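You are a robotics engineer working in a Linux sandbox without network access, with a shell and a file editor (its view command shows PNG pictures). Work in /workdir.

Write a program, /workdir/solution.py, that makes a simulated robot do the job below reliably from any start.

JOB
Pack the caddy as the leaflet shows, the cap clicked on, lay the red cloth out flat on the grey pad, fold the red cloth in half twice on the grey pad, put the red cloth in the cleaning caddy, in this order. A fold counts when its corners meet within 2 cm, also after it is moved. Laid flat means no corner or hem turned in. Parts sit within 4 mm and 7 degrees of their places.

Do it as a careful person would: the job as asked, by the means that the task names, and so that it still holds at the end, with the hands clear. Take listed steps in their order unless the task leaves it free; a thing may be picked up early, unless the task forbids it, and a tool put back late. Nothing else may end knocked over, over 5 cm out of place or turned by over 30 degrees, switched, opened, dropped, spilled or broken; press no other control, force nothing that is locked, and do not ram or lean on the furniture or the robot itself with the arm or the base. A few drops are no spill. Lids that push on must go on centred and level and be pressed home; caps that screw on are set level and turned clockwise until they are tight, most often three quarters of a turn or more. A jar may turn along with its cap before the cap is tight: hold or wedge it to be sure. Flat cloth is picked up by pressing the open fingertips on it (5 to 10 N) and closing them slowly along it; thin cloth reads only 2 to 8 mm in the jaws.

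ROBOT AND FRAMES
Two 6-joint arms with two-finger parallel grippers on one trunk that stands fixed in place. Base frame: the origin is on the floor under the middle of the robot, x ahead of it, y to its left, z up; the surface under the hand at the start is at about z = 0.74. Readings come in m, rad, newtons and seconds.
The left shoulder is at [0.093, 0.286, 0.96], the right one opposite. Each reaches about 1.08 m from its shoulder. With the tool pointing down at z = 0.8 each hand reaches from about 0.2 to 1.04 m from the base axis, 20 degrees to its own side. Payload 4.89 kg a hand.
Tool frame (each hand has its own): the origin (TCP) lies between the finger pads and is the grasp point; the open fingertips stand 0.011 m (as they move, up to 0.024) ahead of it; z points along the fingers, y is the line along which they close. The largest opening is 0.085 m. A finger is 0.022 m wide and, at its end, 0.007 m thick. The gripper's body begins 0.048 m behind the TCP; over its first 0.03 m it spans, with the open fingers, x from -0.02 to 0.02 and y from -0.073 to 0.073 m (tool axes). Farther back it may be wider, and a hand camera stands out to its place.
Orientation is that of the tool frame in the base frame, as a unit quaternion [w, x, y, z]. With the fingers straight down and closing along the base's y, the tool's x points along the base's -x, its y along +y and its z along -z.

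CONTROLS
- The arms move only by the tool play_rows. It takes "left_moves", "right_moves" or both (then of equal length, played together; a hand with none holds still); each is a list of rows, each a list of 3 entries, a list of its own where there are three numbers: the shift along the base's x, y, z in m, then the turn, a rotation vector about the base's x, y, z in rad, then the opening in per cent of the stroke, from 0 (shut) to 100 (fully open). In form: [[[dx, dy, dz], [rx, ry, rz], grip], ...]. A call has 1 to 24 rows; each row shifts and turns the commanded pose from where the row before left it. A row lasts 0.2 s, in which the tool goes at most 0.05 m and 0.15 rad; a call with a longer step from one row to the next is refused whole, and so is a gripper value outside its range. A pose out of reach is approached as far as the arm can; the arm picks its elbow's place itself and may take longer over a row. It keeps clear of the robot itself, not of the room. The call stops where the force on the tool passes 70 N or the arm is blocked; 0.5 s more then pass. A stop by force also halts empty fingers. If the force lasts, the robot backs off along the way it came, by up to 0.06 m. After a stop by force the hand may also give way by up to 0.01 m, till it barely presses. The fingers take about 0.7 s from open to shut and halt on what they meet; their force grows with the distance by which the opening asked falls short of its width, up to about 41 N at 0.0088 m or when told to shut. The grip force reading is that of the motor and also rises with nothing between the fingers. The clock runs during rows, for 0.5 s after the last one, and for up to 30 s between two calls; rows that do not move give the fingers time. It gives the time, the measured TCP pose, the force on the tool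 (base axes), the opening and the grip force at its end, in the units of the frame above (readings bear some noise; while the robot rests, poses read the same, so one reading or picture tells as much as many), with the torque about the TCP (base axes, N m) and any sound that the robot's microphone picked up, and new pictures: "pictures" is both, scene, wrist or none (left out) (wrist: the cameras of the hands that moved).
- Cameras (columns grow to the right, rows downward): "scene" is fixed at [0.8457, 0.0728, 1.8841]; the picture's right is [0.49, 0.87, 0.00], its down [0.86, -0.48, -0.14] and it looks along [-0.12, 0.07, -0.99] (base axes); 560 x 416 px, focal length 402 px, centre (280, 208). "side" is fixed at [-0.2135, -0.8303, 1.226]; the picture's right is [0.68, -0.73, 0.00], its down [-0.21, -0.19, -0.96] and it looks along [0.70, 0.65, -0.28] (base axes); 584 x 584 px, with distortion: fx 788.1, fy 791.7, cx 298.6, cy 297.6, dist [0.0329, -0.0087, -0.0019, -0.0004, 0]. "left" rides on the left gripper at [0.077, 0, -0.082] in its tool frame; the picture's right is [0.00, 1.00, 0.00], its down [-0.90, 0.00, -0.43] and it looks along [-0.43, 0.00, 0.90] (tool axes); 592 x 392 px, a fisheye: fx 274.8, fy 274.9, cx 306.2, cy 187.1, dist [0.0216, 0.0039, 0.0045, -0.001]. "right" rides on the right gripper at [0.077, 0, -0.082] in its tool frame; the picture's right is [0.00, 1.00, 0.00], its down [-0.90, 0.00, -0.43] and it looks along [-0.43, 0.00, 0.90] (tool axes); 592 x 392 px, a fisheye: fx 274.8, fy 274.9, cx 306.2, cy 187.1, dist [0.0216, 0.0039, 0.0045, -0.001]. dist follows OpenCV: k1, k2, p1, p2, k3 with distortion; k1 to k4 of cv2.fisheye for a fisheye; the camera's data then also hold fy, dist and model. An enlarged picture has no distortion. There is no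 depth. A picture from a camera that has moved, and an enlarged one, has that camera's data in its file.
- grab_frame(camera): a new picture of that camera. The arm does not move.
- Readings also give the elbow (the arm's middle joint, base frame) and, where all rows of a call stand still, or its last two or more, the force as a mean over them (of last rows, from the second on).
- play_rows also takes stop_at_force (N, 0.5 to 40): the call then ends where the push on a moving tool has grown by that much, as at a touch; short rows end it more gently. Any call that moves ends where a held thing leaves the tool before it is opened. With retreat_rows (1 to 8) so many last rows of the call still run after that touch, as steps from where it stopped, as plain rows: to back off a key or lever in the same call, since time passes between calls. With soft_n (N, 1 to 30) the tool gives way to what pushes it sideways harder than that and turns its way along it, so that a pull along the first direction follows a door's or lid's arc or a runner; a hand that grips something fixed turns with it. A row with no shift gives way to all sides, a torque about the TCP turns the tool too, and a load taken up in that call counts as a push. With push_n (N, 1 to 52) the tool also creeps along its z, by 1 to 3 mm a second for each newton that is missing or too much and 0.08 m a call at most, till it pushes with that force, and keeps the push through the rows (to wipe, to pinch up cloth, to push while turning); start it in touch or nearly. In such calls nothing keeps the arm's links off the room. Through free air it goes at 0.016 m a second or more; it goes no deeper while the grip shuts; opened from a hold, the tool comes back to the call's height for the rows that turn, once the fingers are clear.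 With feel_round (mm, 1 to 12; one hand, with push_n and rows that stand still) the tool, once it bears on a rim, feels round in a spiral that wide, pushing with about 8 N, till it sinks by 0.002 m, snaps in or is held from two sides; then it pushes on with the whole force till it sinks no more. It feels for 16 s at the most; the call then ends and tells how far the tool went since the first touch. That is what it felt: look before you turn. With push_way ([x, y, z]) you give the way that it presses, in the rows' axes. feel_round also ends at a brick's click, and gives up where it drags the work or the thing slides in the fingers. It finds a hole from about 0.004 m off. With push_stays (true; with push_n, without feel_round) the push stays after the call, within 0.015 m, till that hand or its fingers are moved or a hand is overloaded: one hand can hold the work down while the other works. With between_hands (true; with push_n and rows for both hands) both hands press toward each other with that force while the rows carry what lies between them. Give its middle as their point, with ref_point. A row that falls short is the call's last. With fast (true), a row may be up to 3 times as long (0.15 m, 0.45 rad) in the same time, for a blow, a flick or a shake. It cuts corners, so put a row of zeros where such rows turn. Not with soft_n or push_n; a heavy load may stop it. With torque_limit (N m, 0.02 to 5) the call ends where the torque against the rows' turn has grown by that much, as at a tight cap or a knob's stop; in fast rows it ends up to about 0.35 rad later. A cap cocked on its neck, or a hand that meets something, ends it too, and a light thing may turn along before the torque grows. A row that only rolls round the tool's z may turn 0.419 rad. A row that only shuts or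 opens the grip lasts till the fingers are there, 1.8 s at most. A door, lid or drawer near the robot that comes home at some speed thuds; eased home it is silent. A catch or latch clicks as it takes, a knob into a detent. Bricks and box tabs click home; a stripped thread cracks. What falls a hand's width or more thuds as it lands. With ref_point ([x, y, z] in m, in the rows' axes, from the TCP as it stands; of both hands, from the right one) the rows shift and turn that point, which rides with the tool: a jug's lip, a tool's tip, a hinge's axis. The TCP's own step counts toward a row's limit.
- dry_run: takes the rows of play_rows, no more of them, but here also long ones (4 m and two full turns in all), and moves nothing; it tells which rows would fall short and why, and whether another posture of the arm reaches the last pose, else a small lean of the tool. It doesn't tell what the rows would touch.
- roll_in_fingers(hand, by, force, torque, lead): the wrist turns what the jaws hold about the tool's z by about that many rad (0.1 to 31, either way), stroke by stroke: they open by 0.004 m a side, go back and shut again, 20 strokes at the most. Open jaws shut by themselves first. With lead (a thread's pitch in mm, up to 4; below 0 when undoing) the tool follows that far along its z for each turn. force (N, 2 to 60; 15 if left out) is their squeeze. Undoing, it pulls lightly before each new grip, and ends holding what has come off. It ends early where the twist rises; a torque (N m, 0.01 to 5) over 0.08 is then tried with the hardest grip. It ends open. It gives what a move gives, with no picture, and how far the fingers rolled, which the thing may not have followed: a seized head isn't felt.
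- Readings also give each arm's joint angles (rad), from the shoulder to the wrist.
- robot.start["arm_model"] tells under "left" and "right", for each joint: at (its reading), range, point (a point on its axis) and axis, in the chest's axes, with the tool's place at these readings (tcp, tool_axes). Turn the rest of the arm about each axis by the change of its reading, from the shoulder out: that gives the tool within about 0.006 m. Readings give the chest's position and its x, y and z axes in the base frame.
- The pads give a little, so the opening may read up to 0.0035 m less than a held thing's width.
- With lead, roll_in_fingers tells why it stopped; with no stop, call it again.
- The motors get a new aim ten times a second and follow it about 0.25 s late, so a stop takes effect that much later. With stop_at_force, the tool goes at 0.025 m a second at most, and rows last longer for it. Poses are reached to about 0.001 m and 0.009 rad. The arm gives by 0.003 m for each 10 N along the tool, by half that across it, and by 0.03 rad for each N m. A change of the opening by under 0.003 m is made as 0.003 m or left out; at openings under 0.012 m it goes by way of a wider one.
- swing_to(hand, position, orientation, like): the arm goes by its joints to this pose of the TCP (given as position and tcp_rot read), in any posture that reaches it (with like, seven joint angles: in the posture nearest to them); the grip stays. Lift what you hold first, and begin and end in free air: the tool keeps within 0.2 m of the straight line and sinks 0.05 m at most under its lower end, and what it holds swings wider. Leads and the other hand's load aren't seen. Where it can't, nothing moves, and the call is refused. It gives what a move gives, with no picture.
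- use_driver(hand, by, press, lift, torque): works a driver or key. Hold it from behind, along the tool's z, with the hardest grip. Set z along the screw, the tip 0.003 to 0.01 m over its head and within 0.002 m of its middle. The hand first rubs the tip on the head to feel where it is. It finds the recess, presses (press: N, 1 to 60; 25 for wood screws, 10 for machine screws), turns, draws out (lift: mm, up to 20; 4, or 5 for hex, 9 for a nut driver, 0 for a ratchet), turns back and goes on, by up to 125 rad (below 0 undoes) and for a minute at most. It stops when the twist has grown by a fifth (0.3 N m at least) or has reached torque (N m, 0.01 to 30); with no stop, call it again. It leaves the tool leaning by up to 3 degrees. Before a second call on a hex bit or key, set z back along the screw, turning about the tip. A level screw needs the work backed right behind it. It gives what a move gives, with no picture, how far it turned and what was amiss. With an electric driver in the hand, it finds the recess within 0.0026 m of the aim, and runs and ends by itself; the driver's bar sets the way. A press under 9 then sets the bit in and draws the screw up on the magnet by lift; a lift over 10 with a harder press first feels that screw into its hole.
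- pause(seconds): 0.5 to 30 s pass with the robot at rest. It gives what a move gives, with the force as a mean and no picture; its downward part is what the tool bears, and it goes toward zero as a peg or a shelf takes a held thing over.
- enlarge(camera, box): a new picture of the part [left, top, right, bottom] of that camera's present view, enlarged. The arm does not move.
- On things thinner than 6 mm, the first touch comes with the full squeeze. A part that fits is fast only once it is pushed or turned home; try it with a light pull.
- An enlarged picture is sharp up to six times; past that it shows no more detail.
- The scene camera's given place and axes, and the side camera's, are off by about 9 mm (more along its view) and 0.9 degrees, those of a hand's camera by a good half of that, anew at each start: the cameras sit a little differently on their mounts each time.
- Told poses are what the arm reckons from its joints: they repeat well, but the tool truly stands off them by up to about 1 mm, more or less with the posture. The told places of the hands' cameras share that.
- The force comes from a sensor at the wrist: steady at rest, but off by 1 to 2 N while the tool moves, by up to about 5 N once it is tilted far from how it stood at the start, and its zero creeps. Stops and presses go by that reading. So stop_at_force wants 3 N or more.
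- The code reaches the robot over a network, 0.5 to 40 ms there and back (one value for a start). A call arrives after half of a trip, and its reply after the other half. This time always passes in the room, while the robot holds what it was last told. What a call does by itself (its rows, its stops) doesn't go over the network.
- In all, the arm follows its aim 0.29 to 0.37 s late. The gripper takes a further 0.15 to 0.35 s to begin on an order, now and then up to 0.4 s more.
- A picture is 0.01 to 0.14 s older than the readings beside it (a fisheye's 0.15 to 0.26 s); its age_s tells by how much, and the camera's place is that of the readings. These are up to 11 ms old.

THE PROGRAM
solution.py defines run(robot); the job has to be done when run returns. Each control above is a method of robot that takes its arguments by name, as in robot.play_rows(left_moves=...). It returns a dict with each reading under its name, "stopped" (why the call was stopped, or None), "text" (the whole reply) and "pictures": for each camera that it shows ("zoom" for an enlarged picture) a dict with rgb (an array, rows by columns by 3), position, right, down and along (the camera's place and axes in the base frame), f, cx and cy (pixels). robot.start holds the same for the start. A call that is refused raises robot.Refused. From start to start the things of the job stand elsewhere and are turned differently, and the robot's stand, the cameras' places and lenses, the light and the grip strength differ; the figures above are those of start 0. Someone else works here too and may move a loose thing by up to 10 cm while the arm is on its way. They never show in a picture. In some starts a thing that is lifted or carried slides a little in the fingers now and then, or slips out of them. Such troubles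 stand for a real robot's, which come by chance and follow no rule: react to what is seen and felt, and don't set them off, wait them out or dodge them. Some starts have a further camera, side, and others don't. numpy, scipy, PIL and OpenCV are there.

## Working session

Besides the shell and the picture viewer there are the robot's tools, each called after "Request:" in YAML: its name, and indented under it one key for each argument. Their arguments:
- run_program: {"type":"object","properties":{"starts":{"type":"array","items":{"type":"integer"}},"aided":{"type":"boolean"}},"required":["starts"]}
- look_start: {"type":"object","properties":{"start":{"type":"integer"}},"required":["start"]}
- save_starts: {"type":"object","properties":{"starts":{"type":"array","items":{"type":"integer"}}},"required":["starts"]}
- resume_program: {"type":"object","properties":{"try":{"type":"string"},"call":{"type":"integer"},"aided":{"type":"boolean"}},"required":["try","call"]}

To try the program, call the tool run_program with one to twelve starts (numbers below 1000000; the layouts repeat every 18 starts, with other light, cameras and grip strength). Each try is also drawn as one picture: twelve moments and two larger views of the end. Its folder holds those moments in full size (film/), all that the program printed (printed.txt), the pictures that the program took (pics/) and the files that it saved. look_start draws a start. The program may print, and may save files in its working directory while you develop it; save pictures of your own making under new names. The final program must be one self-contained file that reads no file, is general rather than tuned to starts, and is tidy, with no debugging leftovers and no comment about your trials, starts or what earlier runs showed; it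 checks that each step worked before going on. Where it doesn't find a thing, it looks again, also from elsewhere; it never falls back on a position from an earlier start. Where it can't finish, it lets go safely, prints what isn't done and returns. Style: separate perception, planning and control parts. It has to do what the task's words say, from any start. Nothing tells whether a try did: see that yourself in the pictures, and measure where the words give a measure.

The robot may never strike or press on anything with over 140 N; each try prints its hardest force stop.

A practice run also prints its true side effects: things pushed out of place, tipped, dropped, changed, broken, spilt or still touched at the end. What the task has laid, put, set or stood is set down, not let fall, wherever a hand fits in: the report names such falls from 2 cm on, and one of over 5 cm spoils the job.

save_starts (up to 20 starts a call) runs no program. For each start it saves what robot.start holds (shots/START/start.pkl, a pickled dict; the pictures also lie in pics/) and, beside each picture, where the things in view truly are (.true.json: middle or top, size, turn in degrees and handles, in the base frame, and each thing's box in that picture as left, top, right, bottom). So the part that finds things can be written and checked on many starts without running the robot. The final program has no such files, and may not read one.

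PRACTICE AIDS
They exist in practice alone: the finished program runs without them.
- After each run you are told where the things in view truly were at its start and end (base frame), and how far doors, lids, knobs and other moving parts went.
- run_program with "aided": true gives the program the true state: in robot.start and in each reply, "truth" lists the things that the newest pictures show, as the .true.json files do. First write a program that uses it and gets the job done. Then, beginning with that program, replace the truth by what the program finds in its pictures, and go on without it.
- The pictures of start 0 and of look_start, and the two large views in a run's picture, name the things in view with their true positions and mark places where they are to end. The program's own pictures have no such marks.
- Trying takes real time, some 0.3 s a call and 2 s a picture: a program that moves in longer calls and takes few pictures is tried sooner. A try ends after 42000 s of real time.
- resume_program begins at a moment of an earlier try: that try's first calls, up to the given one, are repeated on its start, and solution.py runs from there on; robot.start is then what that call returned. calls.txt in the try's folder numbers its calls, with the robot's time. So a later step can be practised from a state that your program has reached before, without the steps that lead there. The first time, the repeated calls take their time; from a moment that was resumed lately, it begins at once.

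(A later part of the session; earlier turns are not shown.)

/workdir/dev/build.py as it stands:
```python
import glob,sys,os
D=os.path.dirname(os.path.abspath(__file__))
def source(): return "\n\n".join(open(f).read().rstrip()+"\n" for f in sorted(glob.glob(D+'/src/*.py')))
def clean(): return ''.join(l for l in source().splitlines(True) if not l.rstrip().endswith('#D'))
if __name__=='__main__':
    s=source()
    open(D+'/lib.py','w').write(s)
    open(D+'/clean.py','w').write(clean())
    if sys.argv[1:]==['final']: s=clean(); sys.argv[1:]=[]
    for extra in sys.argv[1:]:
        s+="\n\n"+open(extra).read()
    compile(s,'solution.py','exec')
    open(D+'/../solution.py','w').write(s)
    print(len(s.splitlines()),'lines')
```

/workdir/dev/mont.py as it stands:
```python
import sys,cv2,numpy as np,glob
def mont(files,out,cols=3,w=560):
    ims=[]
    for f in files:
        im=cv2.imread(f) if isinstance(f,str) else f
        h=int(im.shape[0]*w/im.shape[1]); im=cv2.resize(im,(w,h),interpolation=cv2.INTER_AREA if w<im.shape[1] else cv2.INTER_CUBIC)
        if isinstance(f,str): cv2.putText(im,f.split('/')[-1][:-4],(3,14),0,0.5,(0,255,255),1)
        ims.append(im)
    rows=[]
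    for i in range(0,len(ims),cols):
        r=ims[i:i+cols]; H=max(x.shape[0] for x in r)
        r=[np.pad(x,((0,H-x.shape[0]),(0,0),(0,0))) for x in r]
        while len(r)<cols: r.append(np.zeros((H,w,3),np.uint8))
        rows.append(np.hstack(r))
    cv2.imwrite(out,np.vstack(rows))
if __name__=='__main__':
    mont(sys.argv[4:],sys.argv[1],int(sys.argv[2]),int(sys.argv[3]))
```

Request:
run_program:
  starts: [132,133,134,135,136,137,138,139,140,141,142,143]
  aided: true

```text
start 132: the program ran to its end; ended at 898 s after 525 calls; force stops 0; side effects: none; picture: runs/066_start132/film.png
truly, at the start (base frame, m): mister bottle middle [0.945, 0.193, 0.803], turned -67.0 degrees; felt eraser middle [0.959, 0.279, 0.782], turned -77.0 degrees; dusting brush middle [0.708, 0.223, 0.748], turned 1.0 degrees; mister cap middle [0.919, 0.388, 0.756], turned 164.0 degrees; red cloth middle [0.85, 0.258, 0.76], its own corners [[0.792, 0.339, 0.741], [0.877, 0.307, 0.749], [0.859, 0.12, 0.741], [0.786, 0.29, 0.745]], 26% lying open; grey pad top [0.83, -0.085, 0.744], turned -90.0 degrees; cleaning caddy top [0.789, -0.395, 0.746], turned -90.0 degrees; cleaning caddy middle [0.82, -0.395, 0.761], turned -90.0 degrees
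truly, at the end (base frame, m): mister bottle middle [0.925, -0.327, 0.811], turned 171.0 degrees; felt eraser middle [0.925, -0.397, 0.79], turned 90.0 degrees; dusting brush middle [0.926, -0.467, 0.816], turned 90.0 degrees; mister cap middle [0.925, -0.327, 0.864], turned 113.0 degrees; red cloth middle [0.788, -0.4, 0.75], its own corners [[0.723, -0.474, 0.75], [0.723, -0.47, 0.748], [0.72, -0.471, 0.747], [0.725, -0.472, 0.755]], 27% lying open; grey pad top [0.83, -0.085, 0.744], turned -90.0 degrees; cleaning caddy top [0.789, -0.395, 0.746], turned -90.0 degrees
Trying again, as stopped in row 8 (right hand): the held thing left the tool; the commanded pose is now the measured one.
Trying again, as the fingers do not hold the mister cap.
The job is done.

start 133: the program ran to its end; ended at 660 s after 386 calls; force stops 0; side effects: none; picture: runs/066_start133/film.png
truly, at the start (base frame, m): mister bottle middle [0.86, 0.266, 0.803], turned 30.0 degrees; felt eraser middle [0.989, 0.389, 0.782], turned -93.0 degrees; dusting brush middle [0.661, 0.312, 0.748], turned 9.0 degrees; mister cap middle [0.877, 0.404, 0.756], turned 154.0 degrees; red cloth middle [0.764, 0.298, 0.761], its own corners [[0.737, 0.383, 0.741], [0.808, 0.341, 0.748], [0.71, 0.19, 0.746], [0.729, 0.348, 0.743]], 23% lying open; grey pad top [0.78, 0.015, 0.744], turned -90.0 degrees; cleaning caddy top [0.739, -0.295, 0.746], turned -90.0 degrees; cleaning caddy middle [0.77, -0.295, 0.761], turned -90.0 degrees
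truly, at the end (base frame, m): mister bottle middle [0.874, -0.226, 0.811], turned 67.0 degrees; felt eraser middle [0.875, -0.299, 0.79], turned 90.0 degrees; dusting brush middle [0.875, -0.368, 0.816], turned 91.0 degrees; mister cap middle [0.874, -0.226, 0.864], turned -173.0 degrees; red cloth middle [0.742, -0.3, 0.752], its own corners [[0.79, -0.372, 0.752], [0.802, -0.372, 0.753], [0.804, -0.373, 0.747], [0.804, -0.375, 0.751]], 26% lying open; grey pad top [0.78, 0.015, 0.744], turned -90.0 degrees; cleaning caddy top [0.739, -0.295, 0.746], turned -90.0 degrees
The job is done.

start 134: the program ran to its end; ended at 787 s after 439 calls; force stops 0; side effects: none; picture: runs/066_start134/film.png
truly, at the start (base frame, m): mister bottle middle [0.982, 0.238, 0.803], turned -127.0 degrees; felt eraser middle [0.891, 0.192, 0.782], turned -32.0 degrees; dusting brush middle [0.643, 0.287, 0.748], turned 11.0 degrees; mister cap middle [0.912, 0.309, 0.756], turned -84.0 degrees; red cloth middle [0.76, 0.238, 0.76], its own corners [[0.737, 0.321, 0.741], [0.808, 0.281, 0.748], [0.702, 0.123, 0.745], [0.725, 0.29, 0.743]], 25% lying open; grey pad top [0.78, -0.035, 0.744], turned -90.0 degrees; cleaning caddy top [0.739, -0.345, 0.746], turned -90.0 degrees; cleaning caddy middle [0.77, -0.345, 0.761], turned -90.0 degrees
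truly, at the end (base frame, m): mister bottle middle [0.874, -0.278, 0.811], turned 124.0 degrees; felt eraser middle [0.874, -0.35, 0.79], turned 90.0 degrees; dusting brush middle [0.874, -0.418, 0.816], turned 90.0 degrees; mister cap middle [0.874, -0.278, 0.864], turned -56.0 degrees; red cloth middle [0.73, -0.355, 0.755], its own corners [[0.677, -0.43, 0.747], [0.676, -0.43, 0.749], [0.674, -0.428, 0.751], [0.678, -0.427, 0.753]], 20% lying open; grey pad top [0.78, -0.035, 0.744], turned -90.0 degrees; cleaning caddy top [0.738, -0.345, 0.746], turned -90.0 degrees
The job is done.

start 135: the program ran to its end; ended at 866 s after 486 calls; force stops 0; side effects: none; picture: runs/066_start135/film.png
truly, at the start (base frame, m): mister bottle middle [0.864, 0.343, 0.803], turned -60.0 degrees; felt eraser middle [0.842, 0.197, 0.782], turned 113.0 degrees; dusting brush middle [0.662, 0.276, 0.748], turned -7.0 degrees; mister cap middle [1.002, 0.327, 0.756], turned -127.0 degrees; red cloth middle [0.768, 0.305, 0.764], its own corners [[0.742, 0.409, 0.749], [0.796, 0.337, 0.746], [0.712, 0.2, 0.741], [0.725, 0.36, 0.756]], 24% lying open; grey pad top [0.78, -0.035, 0.744], turned -90.0 degrees; cleaning caddy top [0.739, -0.345, 0.746], turned -90.0 degrees; cleaning caddy middle [0.77, -0.345, 0.761], turned -90.0 degrees
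truly, at the end (base frame, m): mister bottle middle [0.876, -0.276, 0.811], turned -122.0 degrees; felt eraser middle [0.875, -0.347, 0.79], turned 90.0 degrees; dusting brush middle [0.875, -0.417, 0.816], turned 90.0 degrees; mister cap middle [0.876, -0.276, 0.864], turned -113.0 degrees; red cloth middle [0.74, -0.348, 0.751], its own corners [[0.67, -0.423, 0.751], [0.674, -0.416, 0.755], [0.669, -0.415, 0.756], [0.68, -0.422, 0.748]], 27% lying open; grey pad top [0.78, -0.035, 0.744], turned -90.0 degrees; cleaning caddy top [0.739, -0.345, 0.746], turned -90.0 degrees
Trying again, as stopped in row 4 (right hand): the held thing left the tool; the commanded pose is now the measured one.
The job is done.

start 136: the program ran to its end; ended at 706 s after 406 calls; force stops 0; side effects: none; picture: runs/066_start136/film.png
truly, at the start (base frame, m): mister bottle middle [0.904, 0.381, 0.803], turned -39.0 degrees; felt eraser middle [1.005, 0.337, 0.782], turned 83.0 degrees; dusting brush middle [0.634, 0.266, 0.748], turned 2.0 degrees; mister cap middle [0.741, 0.447, 0.756], turned -2.0 degrees; red cloth middle [0.806, 0.258, 0.763], its own corners [[0.811, 0.343, 0.742], [0.863, 0.288, 0.743], [0.719, 0.168, 0.745], [0.787, 0.323, 0.743]], 24% lying open; grey pad top [0.78, 0.015, 0.744], turned -90.0 degrees; cleaning caddy top [0.739, -0.295, 0.746], turned -90.0 degrees
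truly, at the end (base frame, m): mister bottle middle [0.876, -0.225, 0.811], turned -8.0 degrees; felt eraser middle [0.874, -0.296, 0.79], turned -90.0 degrees; dusting brush middle [0.876, -0.365, 0.816], turned 90.0 degrees; mister cap middle [0.876, -0.225, 0.864], turned 60.0 degrees; red cloth middle [0.737, -0.294, 0.751], its own corners [[0.799, -0.372, 0.749], [0.8, -0.363, 0.747], [0.803, -0.362, 0.749], [0.803, -0.367, 0.749]], 26% lying open; grey pad top [0.78, 0.015, 0.744], turned -90.0 degrees; cleaning caddy top [0.739, -0.294, 0.746], turned -90.0 degrees
The job is done.

start 137: the program ran to its end; ended at 783 s after 464 calls; force stops 0; side effects: none; picture: runs/066_start137/film.png
truly, at the start (base frame, m): mister bottle middle [0.923, 0.381, 0.803], turned -102.0 degrees; felt eraser middle [0.848, 0.353, 0.782], turned -20.0 degrees; dusting brush middle [0.648, 0.343, 0.748], turned 10.0 degrees; mister cap middle [0.951, 0.454, 0.756], turned 2.0 degrees; red cloth middle [0.761, 0.42, 0.761], its own corners [[0.736, 0.497, 0.741], [0.81, 0.466, 0.748], [0.704, 0.312, 0.741], [0.726, 0.472, 0.756]], 24% lying open; grey pad top [0.78, 0.065, 0.744], turned -90.0 degrees; cleaning caddy top [0.739, -0.245, 0.746], turned -90.0 degrees; cleaning caddy middle [0.77, -0.245, 0.761], turned -90.0 degrees
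truly, at the end (base frame, m): mister bottle middle [0.872, -0.177, 0.811], turned -67.0 degrees; felt eraser middle [0.873, -0.249, 0.79], turned -90.0 degrees; dusting brush middle [0.872, -0.319, 0.816], turned 91.0 degrees; mister cap middle [0.872, -0.177, 0.864], turned -33.0 degrees; red cloth middle [0.74, -0.253, 0.751], its own corners [[0.802, -0.327, 0.748], [0.8, -0.324, 0.758], [0.811, -0.322, 0.747], [0.808, -0.325, 0.747]], 26% lying open; grey pad top [0.78, 0.065, 0.744], turned -90.0 degrees; cleaning caddy top [0.735, -0.246, 0.746], turned -90.0 degrees
Trying again, as the fingers do not hold the mister cap.
Trying again, as the mister cap is not where it was seen.
The job is done.

start 138: the program ran to its end; ended at 876 s after 489 calls; force stops 0; side effects: none; picture: runs/066_start138/film.png
truly, at the start (base frame, m): mister bottle middle [0.935, 0.408, 0.803], turned 85.0 degrees; felt eraser middle [0.944, 0.192, 0.782], turned -40.0 degrees; dusting brush middle [0.67, 0.219, 0.748], turned -2.0 degrees; mister cap middle [0.855, 0.239, 0.756], turned 142.0 degrees; red cloth middle [0.763, 0.275, 0.763], its own corners [[0.725, 0.362, 0.741], [0.812, 0.322, 0.746], [0.712, 0.166, 0.741], [0.714, 0.314, 0.741]], 21% lying open; grey pad top [0.78, -0.035, 0.744], turned -90.0 degrees; cleaning caddy top [0.739, -0.345, 0.746], turned -90.0 degrees; cleaning caddy middle [0.77, -0.345, 0.761], turned -90.0 degrees
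truly, at the end (base frame, m): mister bottle middle [0.876, -0.278, 0.811], turned -15.0 degrees; felt eraser middle [0.875, -0.349, 0.79], turned -90.0 degrees; dusting brush middle [0.876, -0.417, 0.816], turned 90.0 degrees; mister cap middle [0.876, -0.278, 0.864], turned -177.0 degrees; red cloth middle [0.734, -0.335, 0.755], its own corners [[0.674, -0.413, 0.747], [0.675, -0.409, 0.751], [0.672, -0.407, 0.752], [0.672, -0.408, 0.754]], 22% lying open; grey pad top [0.78, -0.035, 0.744], turned -90.0 degrees; cleaning caddy top [0.739, -0.345, 0.746], turned -90.0 degrees
The job is done.

start 139: the program ran to its end; ended at 889 s after 496 calls; force stops 0; side effects: none; picture: runs/066_start139/film.png
truly, at the start (base frame, m): mister bottle middle [0.846, 0.19, 0.803], turned -123.0 degrees; felt eraser middle [0.95, 0.264, 0.782], turned 72.0 degrees; dusting brush middle [0.652, 0.276, 0.748], turned 16.0 degrees; mister cap middle [0.962, 0.385, 0.756], turned 24.0 degrees; red cloth middle [0.777, 0.235, 0.761], its own corners [[0.769, 0.342, 0.743], [0.82, 0.262, 0.749], [0.714, 0.131, 0.745], [0.745, 0.286, 0.745]], 23% lying open; grey pad top [0.78, -0.035, 0.744], turned -90.0 degrees; cleaning caddy top [0.739, -0.345, 0.746], turned -90.0 degrees; cleaning caddy middle [0.77, -0.345, 0.761], turned -90.0 degrees
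truly, at the end (base frame, m): mister bottle middle [0.877, -0.276, 0.811], turned -53.0 degrees; felt eraser middle [0.876, -0.346, 0.79], turned -90.0 degrees; dusting brush middle [0.876, -0.416, 0.816], turned 90.0 degrees; mister cap middle [0.877, -0.276, 0.864], turned 41.0 degrees; red cloth middle [0.747, -0.346, 0.751], its own corners [[0.678, -0.42, 0.747], [0.69, -0.418, 0.747], [0.685, -0.416, 0.748], [0.675, -0.413, 0.747]], 26% lying open; grey pad top [0.78, -0.035, 0.744], turned -90.0 degrees; cleaning caddy top [0.74, -0.344, 0.746], turned -90.0 degrees
The job is done.

start 140: the program ran to its end; ended at 754 s after 447 calls; force stops 0; side effects: none; picture: runs/066_start140/film.png
truly, at the start (base frame, m): mister bottle middle [0.966, 0.336, 0.803], turned -56.0 degrees; felt eraser middle [0.881, 0.32, 0.782], turned 16.0 degrees; dusting brush middle [0.67, 0.315, 0.748], turned -1.0 degrees; mister cap middle [0.853, 0.474, 0.756], turned -134.0 degrees; red cloth middle [0.77, 0.326, 0.76], its own corners [[0.752, 0.408, 0.741], [0.825, 0.367, 0.744], [0.707, 0.207, 0.745], [0.738, 0.363, 0.744]], 21% lying open; grey pad top [0.78, 0.065, 0.744], turned -90.0 degrees; cleaning caddy top [0.739, -0.245, 0.746], turned -90.0 degrees; cleaning caddy middle [0.77, -0.245, 0.761], turned -90.0 degrees
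truly, at the end (base frame, m): mister bottle middle [0.875, -0.177, 0.811], turned -38.0 degrees; felt eraser middle [0.875, -0.249, 0.79], turned -90.0 degrees; dusting brush middle [0.875, -0.317, 0.816], turned 90.0 degrees; mister cap middle [0.875, -0.177, 0.864], turned -98.0 degrees; red cloth middle [0.734, -0.253, 0.75], its own corners [[0.801, -0.326, 0.755], [0.798, -0.33, 0.749], [0.803, -0.324, 0.748], [0.794, -0.325, 0.747]], 26% lying open; grey pad top [0.78, 0.065, 0.744], turned -90.0 degrees; cleaning caddy top [0.739, -0.245, 0.746], turned -90.0 degrees
Trying again, as stopped in row 16 (right hand): the held thing left the tool; the commanded pose is now the measured one.
The job is done.

start 141: the program ran to its end; ended at 1275 s after 651 calls; force stops 0; side effects: none; picture: runs/066_start141/film.png
truly, at the start (base frame, m): mister bottle middle [0.899, 0.187, 0.803], turned -171.0 degrees; felt eraser middle [0.865, 0.321, 0.782], turned 153.0 degrees; dusting brush middle [0.67, 0.141, 0.748], turned -2.0 degrees; mister cap middle [0.928, 0.096, 0.756], turned 155.0 degrees; red cloth middle [0.785, 0.144, 0.76], its own corners [[0.76, 0.228, 0.741], [0.833, 0.201, 0.749], [0.728, 0.027, 0.745], [0.72, 0.173, 0.742]], 22% lying open; grey pad top [0.78, -0.135, 0.744], turned -90.0 degrees; cleaning caddy top [0.739, -0.445, 0.746], turned -90.0 degrees
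truly, at the end (base frame, m): mister bottle middle [0.874, -0.378, 0.811], turned -118.0 degrees; felt eraser middle [0.874, -0.45, 0.79], turned 90.0 degrees; dusting brush middle [0.875, -0.518, 0.816], turned 90.0 degrees; mister cap middle [0.874, -0.378, 0.864], turned -155.0 degrees; red cloth middle [0.736, -0.452, 0.751], its own corners [[0.669, -0.524, 0.747], [0.671, -0.524, 0.757], [0.673, -0.525, 0.753], [0.668, -0.523, 0.751]], 25% lying open; grey pad top [0.78, -0.135, 0.744], turned -90.0 degrees; cleaning caddy top [0.738, -0.446, 0.746], turned -90.0 degrees
The job is done.

start 142: the program ran to its end; ended at 746 s after 410 calls; force stops 0; side effects: none; picture: runs/066_start142/film.png
truly, at the start (base frame, m): mister bottle middle [0.935, 0.304, 0.803], turned 102.0 degrees; felt eraser middle [0.88, 0.221, 0.782], turned 28.0 degrees; dusting brush middle [0.651, 0.297, 0.748], turned -15.0 degrees; mister cap middle [0.929, 0.367, 0.756], turned 81.0 degrees; red cloth middle [0.749, 0.262, 0.758], its own corners [[0.729, 0.353, 0.741], [0.8, 0.31, 0.752], [0.706, 0.132, 0.745], [0.693, 0.292, 0.741]], 24% lying open; grey pad top [0.78, -0.035, 0.744], turned -90.0 degrees; cleaning caddy top [0.739, -0.345, 0.746], turned -90.0 degrees; cleaning caddy middle [0.77, -0.345, 0.761], turned -90.0 degrees
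truly, at the end (base frame, m): mister bottle middle [0.876, -0.277, 0.811], turned 9.0 degrees; felt eraser middle [0.874, -0.347, 0.79], turned 90.0 degrees; dusting brush middle [0.875, -0.416, 0.816], turned 90.0 degrees; mister cap middle [0.876, -0.277, 0.864], turned 109.0 degrees; red cloth middle [0.742, -0.347, 0.75], its own corners [[0.683, -0.421, 0.747], [0.681, -0.421, 0.749], [0.681, -0.427, 0.752], [0.68, -0.423, 0.756]], 26% lying open; grey pad top [0.78, -0.035, 0.744], turned -90.0 degrees; cleaning caddy top [0.739, -0.345, 0.746], turned -90.0 degrees
Trying again, as stopped in row 7 (right hand): the held thing left the tool; the commanded pose is now the measured one.
The job is done.

start 143: the program ran to its end; ended at 799 s after 482 calls; force stops 0; side effects: none; picture: runs/066_start143/film.png
truly, at the start (base frame, m): mister bottle middle [0.934, 0.249, 0.803], turned 88.0 degrees; felt eraser middle [0.935, 0.324, 0.782], turned 151.0 degrees; dusting brush middle [0.71, 0.229, 0.748], turned -12.0 degrees; mister cap middle [1.045, 0.284, 0.756], turned 84.0 degrees; red cloth middle [0.838, 0.253, 0.76], its own corners [[0.816, 0.359, 0.744], [0.872, 0.284, 0.748], [0.784, 0.141, 0.745], [0.799, 0.302, 0.755]], 22% lying open; grey pad top [0.83, -0.035, 0.744], turned -90.0 degrees; cleaning caddy top [0.789, -0.345, 0.746], turned -90.0 degrees; cleaning caddy middle [0.82, -0.345, 0.761], turned -90.0 degrees
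truly, at the end (base frame, m): mister bottle middle [0.926, -0.278, 0.811], turned -149.0 degrees; felt eraser middle [0.925, -0.349, 0.79], turned 90.0 degrees; dusting brush middle [0.925, -0.417, 0.816], turned 90.0 degrees; mister cap middle [0.926, -0.278, 0.864], turned -29.0 degrees; red cloth middle [0.787, -0.352, 0.75], its own corners [[0.715, -0.423, 0.747], [0.725, -0.424, 0.747], [0.717, -0.418, 0.756], [0.722, -0.423, 0.75]], 26% lying open; grey pad top [0.83, -0.035, 0.744], turned -90.0 degrees; cleaning caddy top [0.789, -0.345, 0.746], turned -90.0 degrees
Trying again, as stopped in row 7 (right hand): the held thing left the tool; the commanded pose is now the measured one.
Trying again, as a pose was out of reach.
Trying again, as stopped in row 11 (right hand): the held thing left the tool; the commanded pose is now the measured one.
Trying again, as the fingers do not hold the mister cap.
The job is done.
```

```bash
cd /workdir/dev; ls; ls ../runs | tail -30; cat t23.py; cat t25.py
```

```text
b1.py
b2.py
b3.py
b_a.py
b_f2.py
b_p.py
b_p2.py
b_p3.py
b_p4.py
b_pat.py
b_q.py
b_r.py
b_s.py
b_sm.py
b_st.py
b_x1.py
b_y1.py
build.py
c1.py
clean.py
dbg.py
e1.py
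e2.py
e21.py
e22.py
e23.py
e3.py
e4.py
e5.py
e6.py
e7.py
e8.py
e9.py
ed.py
f1.py
f2.py
fake.py
fake2.py
fake_stow.py
fakebody.py
grid.py
lib.py
mk.py
mkcp.py
mont.py
rr.py
s2.sh
see.sh
seq.py
show.sh
src
t1.py
t10.py
t11.py
t12.py
t13.py
t14.py
t15.py
t16.py
t17.py
t18.py
t19.py
t2.py
t20.py
t21.py
t22.py
t23.py
t24.py
t25.py
t3.py
t4.py
t5.py
t6.py
t7.py
t8.py
t9.py
t_bot.py
t_brush.py
t_cal.py
t_cloth.py
t_col.py
t_data.py
t_elbow.py
t_end.py
t_felt.py
t_flat.py
t_folds.py
t_heap.py
t_heaps.py
t_held.py
t_hem.py
t_inhand.py
t_inhand2.py
t_lay.py
t_meas.py
t_parts.py
t_plan.py
t_prop.py
t_rake.py
t_sheet.py
tools.py
undef.py
v_.py
var.py
x_cloth.py
056_start123
056_start124
056_start125
056_start126
056_start127
056_start128
056_start129
056_start130
056_start131
057_start121
058_start120
059_start121
060_start121
061_start121
062_start121
063_start121
064_start120
065_start120
066_start132
066_start133
066_start134
066_start135
066_start136
066_start137
066_start138
066_start139
066_start140
066_start141
066_start142
066_start143
import numpy as np
from scipy.spatial.distance import pdist
C={120:[[0.671,-0.417,0.757],[0.68,-0.412,0.769],[0.673,-0.418,0.747],[0.674,-0.417,0.749]],
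121:[[0.685,-0.424,0.747],[0.685,-0.424,0.749],[0.662,-0.419,0.747],[0.666,-0.419,0.749]],
122:[[0.798,-0.323,0.747],[0.798,-0.319,0.765],[0.801,-0.325,0.759],[0.801,-0.324,0.752]],
123:[[0.681,-0.523,0.747],[0.682,-0.522,0.749],[0.682,-0.522,0.753],[0.686,-0.522,0.754]],
124:[[0.67,-0.419,0.752],[0.678,-0.421,0.747],[0.668,-0.419,0.755],[0.671,-0.42,0.753]],
125:[[0.72,-0.426,0.747],[0.717,-0.42,0.762],[0.719,-0.423,0.757],[0.714,-0.42,0.758]],
126:[[0.805,-0.366,0.753],[0.807,-0.373,0.752],[0.81,-0.372,0.747],[0.803,-0.369,0.769]],
127:[[0.677,-0.521,0.748],[0.683,-0.524,0.755],[0.681,-0.53,0.752],[0.679,-0.521,0.75]],
128:[[0.672,-0.419,0.747],[0.674,-0.42,0.755],[0.674,-0.425,0.751],[0.669,-0.42,0.749]],
129:[[0.675,-0.425,0.758],[0.672,-0.421,0.758],[0.672,-0.424,0.747],[0.67,-0.422,0.757]],
130:[[0.809,-0.373,0.752],[0.807,-0.371,0.755],[0.81,-0.369,0.747],[0.812,-0.374,0.751]],
131:[[0.721,-0.472,0.748],[0.728,-0.473,0.747],[0.721,-0.47,0.753],[0.722,-0.473,0.75]]}
for k,c in C.items():
    c=np.array(c)*1000; print(k,'widest pair: in space %.1f, from above %.1f mm'%(pdist(c).max(),pdist(c[:,:2]).max()))
import glob,re,sys,numpy as np
from scipy.spatial.distance import pdist
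def arr(l): return np.array(eval(re.search(r'(\[\[.*?\]\])',l).group(1)),float)
def nums(s): return np.array([float(v) for v in s.split()])
for f in sorted(sum((glob.glob('/workdir/runs/%s_*/log.txt'%r) for r in sys.argv[1:]),[])):
    L=open(f).read().split('\n'); k=[i for i,l in enumerate(L) if l.startswith('STOWED')]
    if not k: continue
    k=k[-1]; j=max(i for i,l in enumerate(L[:k]) if l.startswith('FOLD 2'))
    q=max(i for i in range(j) if 'QUAD [[' in L[i]); s=max(i for i in range(j) if L[i].startswith('SHEET'))
    ln=nums(re.search(r'len \[(.*?)\]',L[q]).group(1)); Q=arr(L[q]); c=arr(L[s])
    side=1 if np.linalg.norm(Q[2]-c[:,:2].mean(0))<np.linalg.norm(Q[3]-c[:,:2].mean(0)) else -1
    near,far=(Q[2],Q[3])[::side]; u=(near-far)/np.linalg.norm(near-far)
    o=np.argsort(c[:,2]); 
    sh=[arr(l) for l in L[j:k] if 'SHOT shoved' in l][-1]; o=np.argsort(sh[:,2]); lo,up=o[:2],o[2:]
    cl=[arr(l) for l in L[j:k] if 'SHOT clamp' in l][-1]; st=[arr(l) for l in L[j:k] if 'SHOT stowed' in l][-1]
    q2=max(i for i in range(k) if 'QUAD [[' in L[i]); ln2=nums(re.search(r'len \[(.*?)\]',L[q2]).group(1)); bl=nums(re.search(r'blunt \[(.*?)\]',L[q2]).group(1))
    d=lambda c,u:(c[up,:2].mean(0)-c[lo,:2].mean(0))@u
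    top=re.search(r'\]\] ([\d.]+)',[l for l in L[j:k] if 'SHOT shoved' in l][-1]).group(1)
    print(f[14:26],'side %+d'%side,'far/near %3.0f %3.0f'%(ln[0],ln[2]),'rag',L[q].split()[-1],'top',top,'| off f2 %+3.0f shove %+3.0f clamp %+3.0f stow %+3.0f'%(d(c,u),d(sh,np.array([0,side])),d(cl,np.array([0,side])),d(st,np.array([-side,0]))),'end %2.0f/%2.0f'%(pdist(st[:,:2]).max(),pdist(st).max()),ln2.astype(int),bl.astype(int))
```

```bash
cd /workdir/dev; ls ../runs/066_start134 ../runs/066_start134/film; python3 mont.py ../v/a.png 4 400 $(for s in 132 133 134 135 136 137 138 139 140 141 142 143; do ls ../runs/066_start$s/*stowed*.png | tail -1; done)
```

```text
../runs/066_start134:
calls.txt
cp_begin.pkl
cp_bottle.pkl
cp_brush.pkl
cp_cap.pkl
cp_eraser.pkl
cp_flat.pkl
cp_fold1.pkl
cp_fold2.pkl
cp_stowed.pkl
film
film.png
log.txt
pics
printed.txt
sheet01.pkl
sheet01.png
sheet02.png
sheet03.pkl
sheet03.png
sheet04.pkl
sheet04.png
sheet05.png
sheet06.pkl
sheet06.png
sheet07.pkl
sheet07.png
sheet08.pkl
sheet08.png
sheet09.png
sheet10.pkl
sheet10.png
sheet11.pkl
sheet11.png
sheet12.pkl
sheet12.png
sheet13.pkl
sheet13.png
sheet14.pkl
sheet14.png
sheet15.pkl
sheet15.png
sheet16.pkl
sheet16.png
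sheet17.pkl
sheet17.png
sheet18.pkl
sheet18.png
sheet19.pkl
sheet19.png
sheet20.pkl
sheet20.png
sheet21.pkl
sheet21.png
solution.py
tip12_001_side_down.png
tip13_002_l_open.png
tip13_003_l_combed.png
tip13_004_side_clamp.png
tip13_005_side_mid.png
tip14_006_side_over.png
tip16_007_side_pat.png
tip18_008_side_shoved.png
tip19_009_r_open.png
tip19_010_r_combed.png
tip19_011_side_clamp.png
tip19_012_side_ferry.png
tip19_013_side_down.png
tip20_014_side_stowed.png
tip20_015_side_pat.png
tip21_016_side_stowed.png

../runs/066_start134/film:
00_0s.png
01_38s.png
02_82s.png
03_124s.png
04_171s.png
05_258s.png
06_352s.png
07_510s.png
08_566s.png
09_663s.png
10_771s.png
11_787s.png
```

View /workdir/v/a.png

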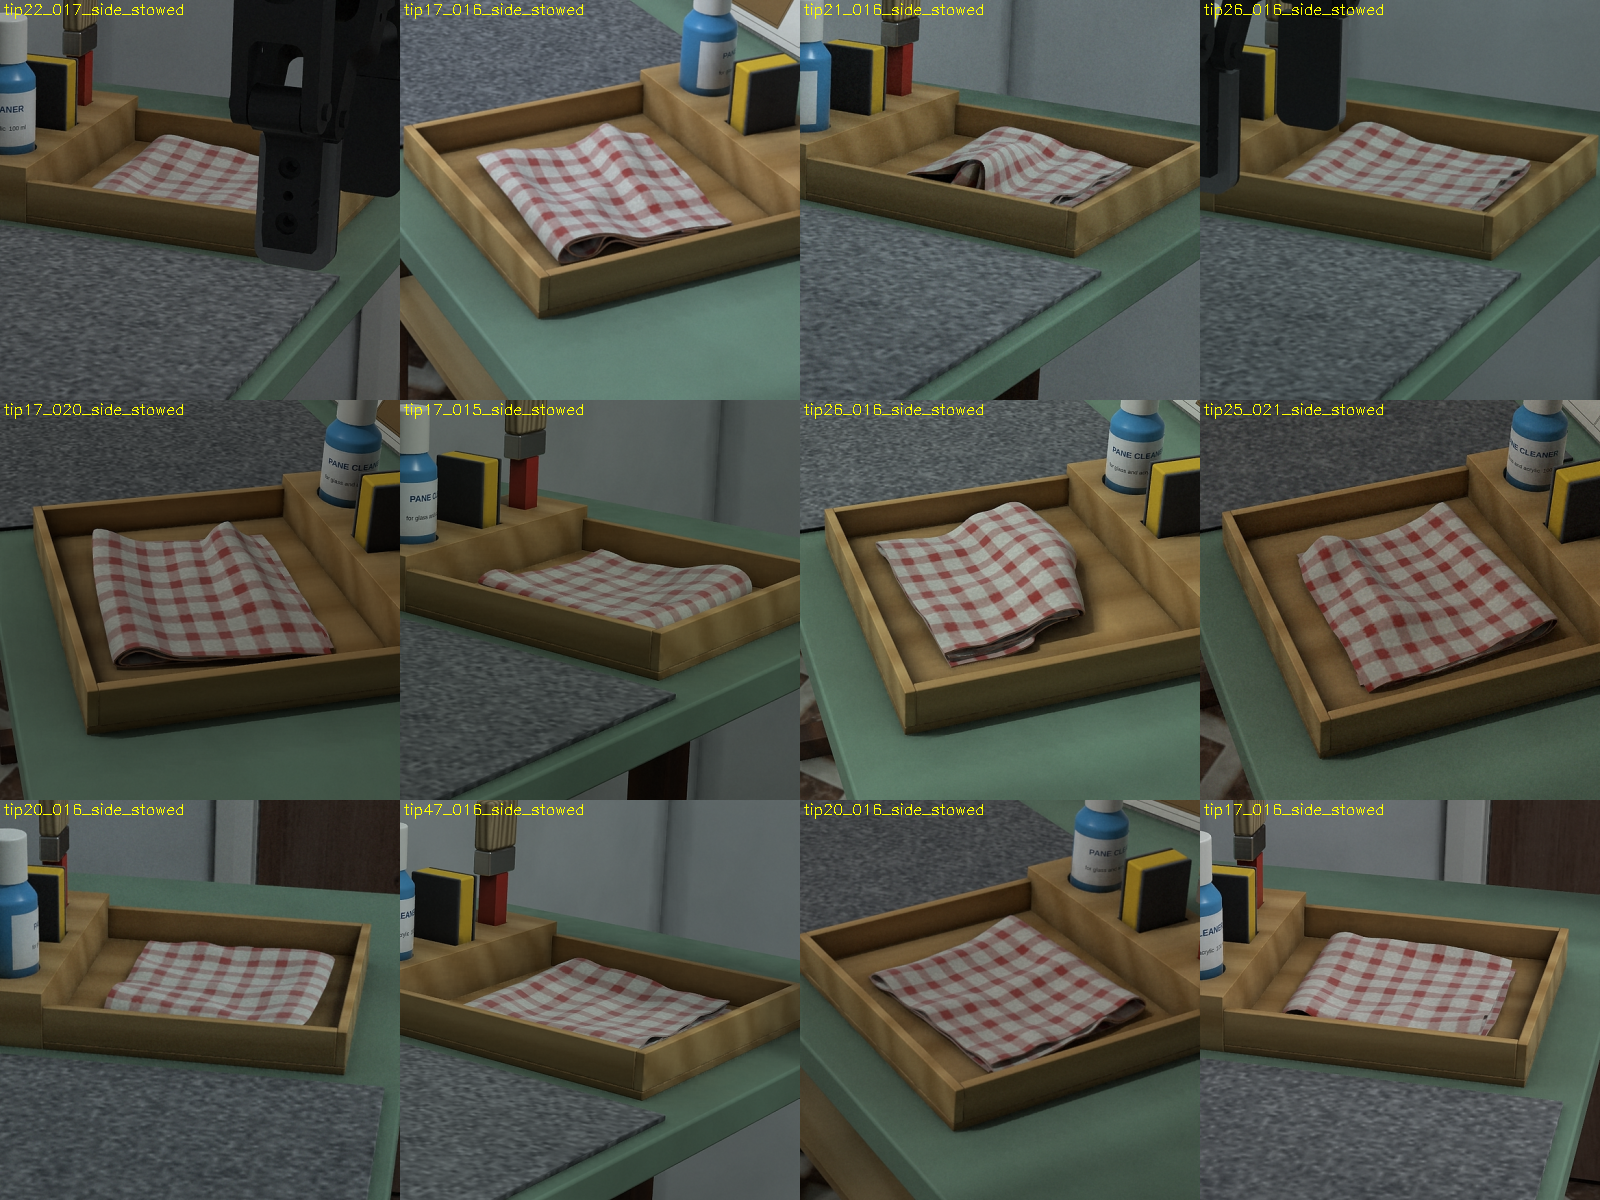

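```bash
cd /workdir/dev; python3 build.py final; python3 undef.py clean.py | tail -20; cmp clean.py ../solution.py && echo same; wc ../solution.py; grep -n "#D\|truth\|open(\|pickle\|imwrite" ../solution.py; cp ../solution.py ../v/solution_067.py; rm -rf ../v/src_ctx25; cp -r src ../v/src_ctx25
```

```text
3302 lines
unused local first in staged
unused local wide in staged
unused local last in staged
unused local narrow in staged
unused local motion in steered
unused local shifts in steered
unused local i in steered
unused local t in wringing
unused local hold in patting
unused local chest in __init__
unused local rows in grip
unused local view in check_seat
unused local rise in gather
unused local hold in gather
unused local depth in drag
unused local sunk in shove
unused globals []
unused attrs ['blue', 'red']
unknown attrs ['Refused', 'enlarge', 'equations', 'grab_frame', 'neighbors', 'pause', 'play_rows', 'simplices']
long lines 0
same
  3302  19216 165957 ../solution.py
```

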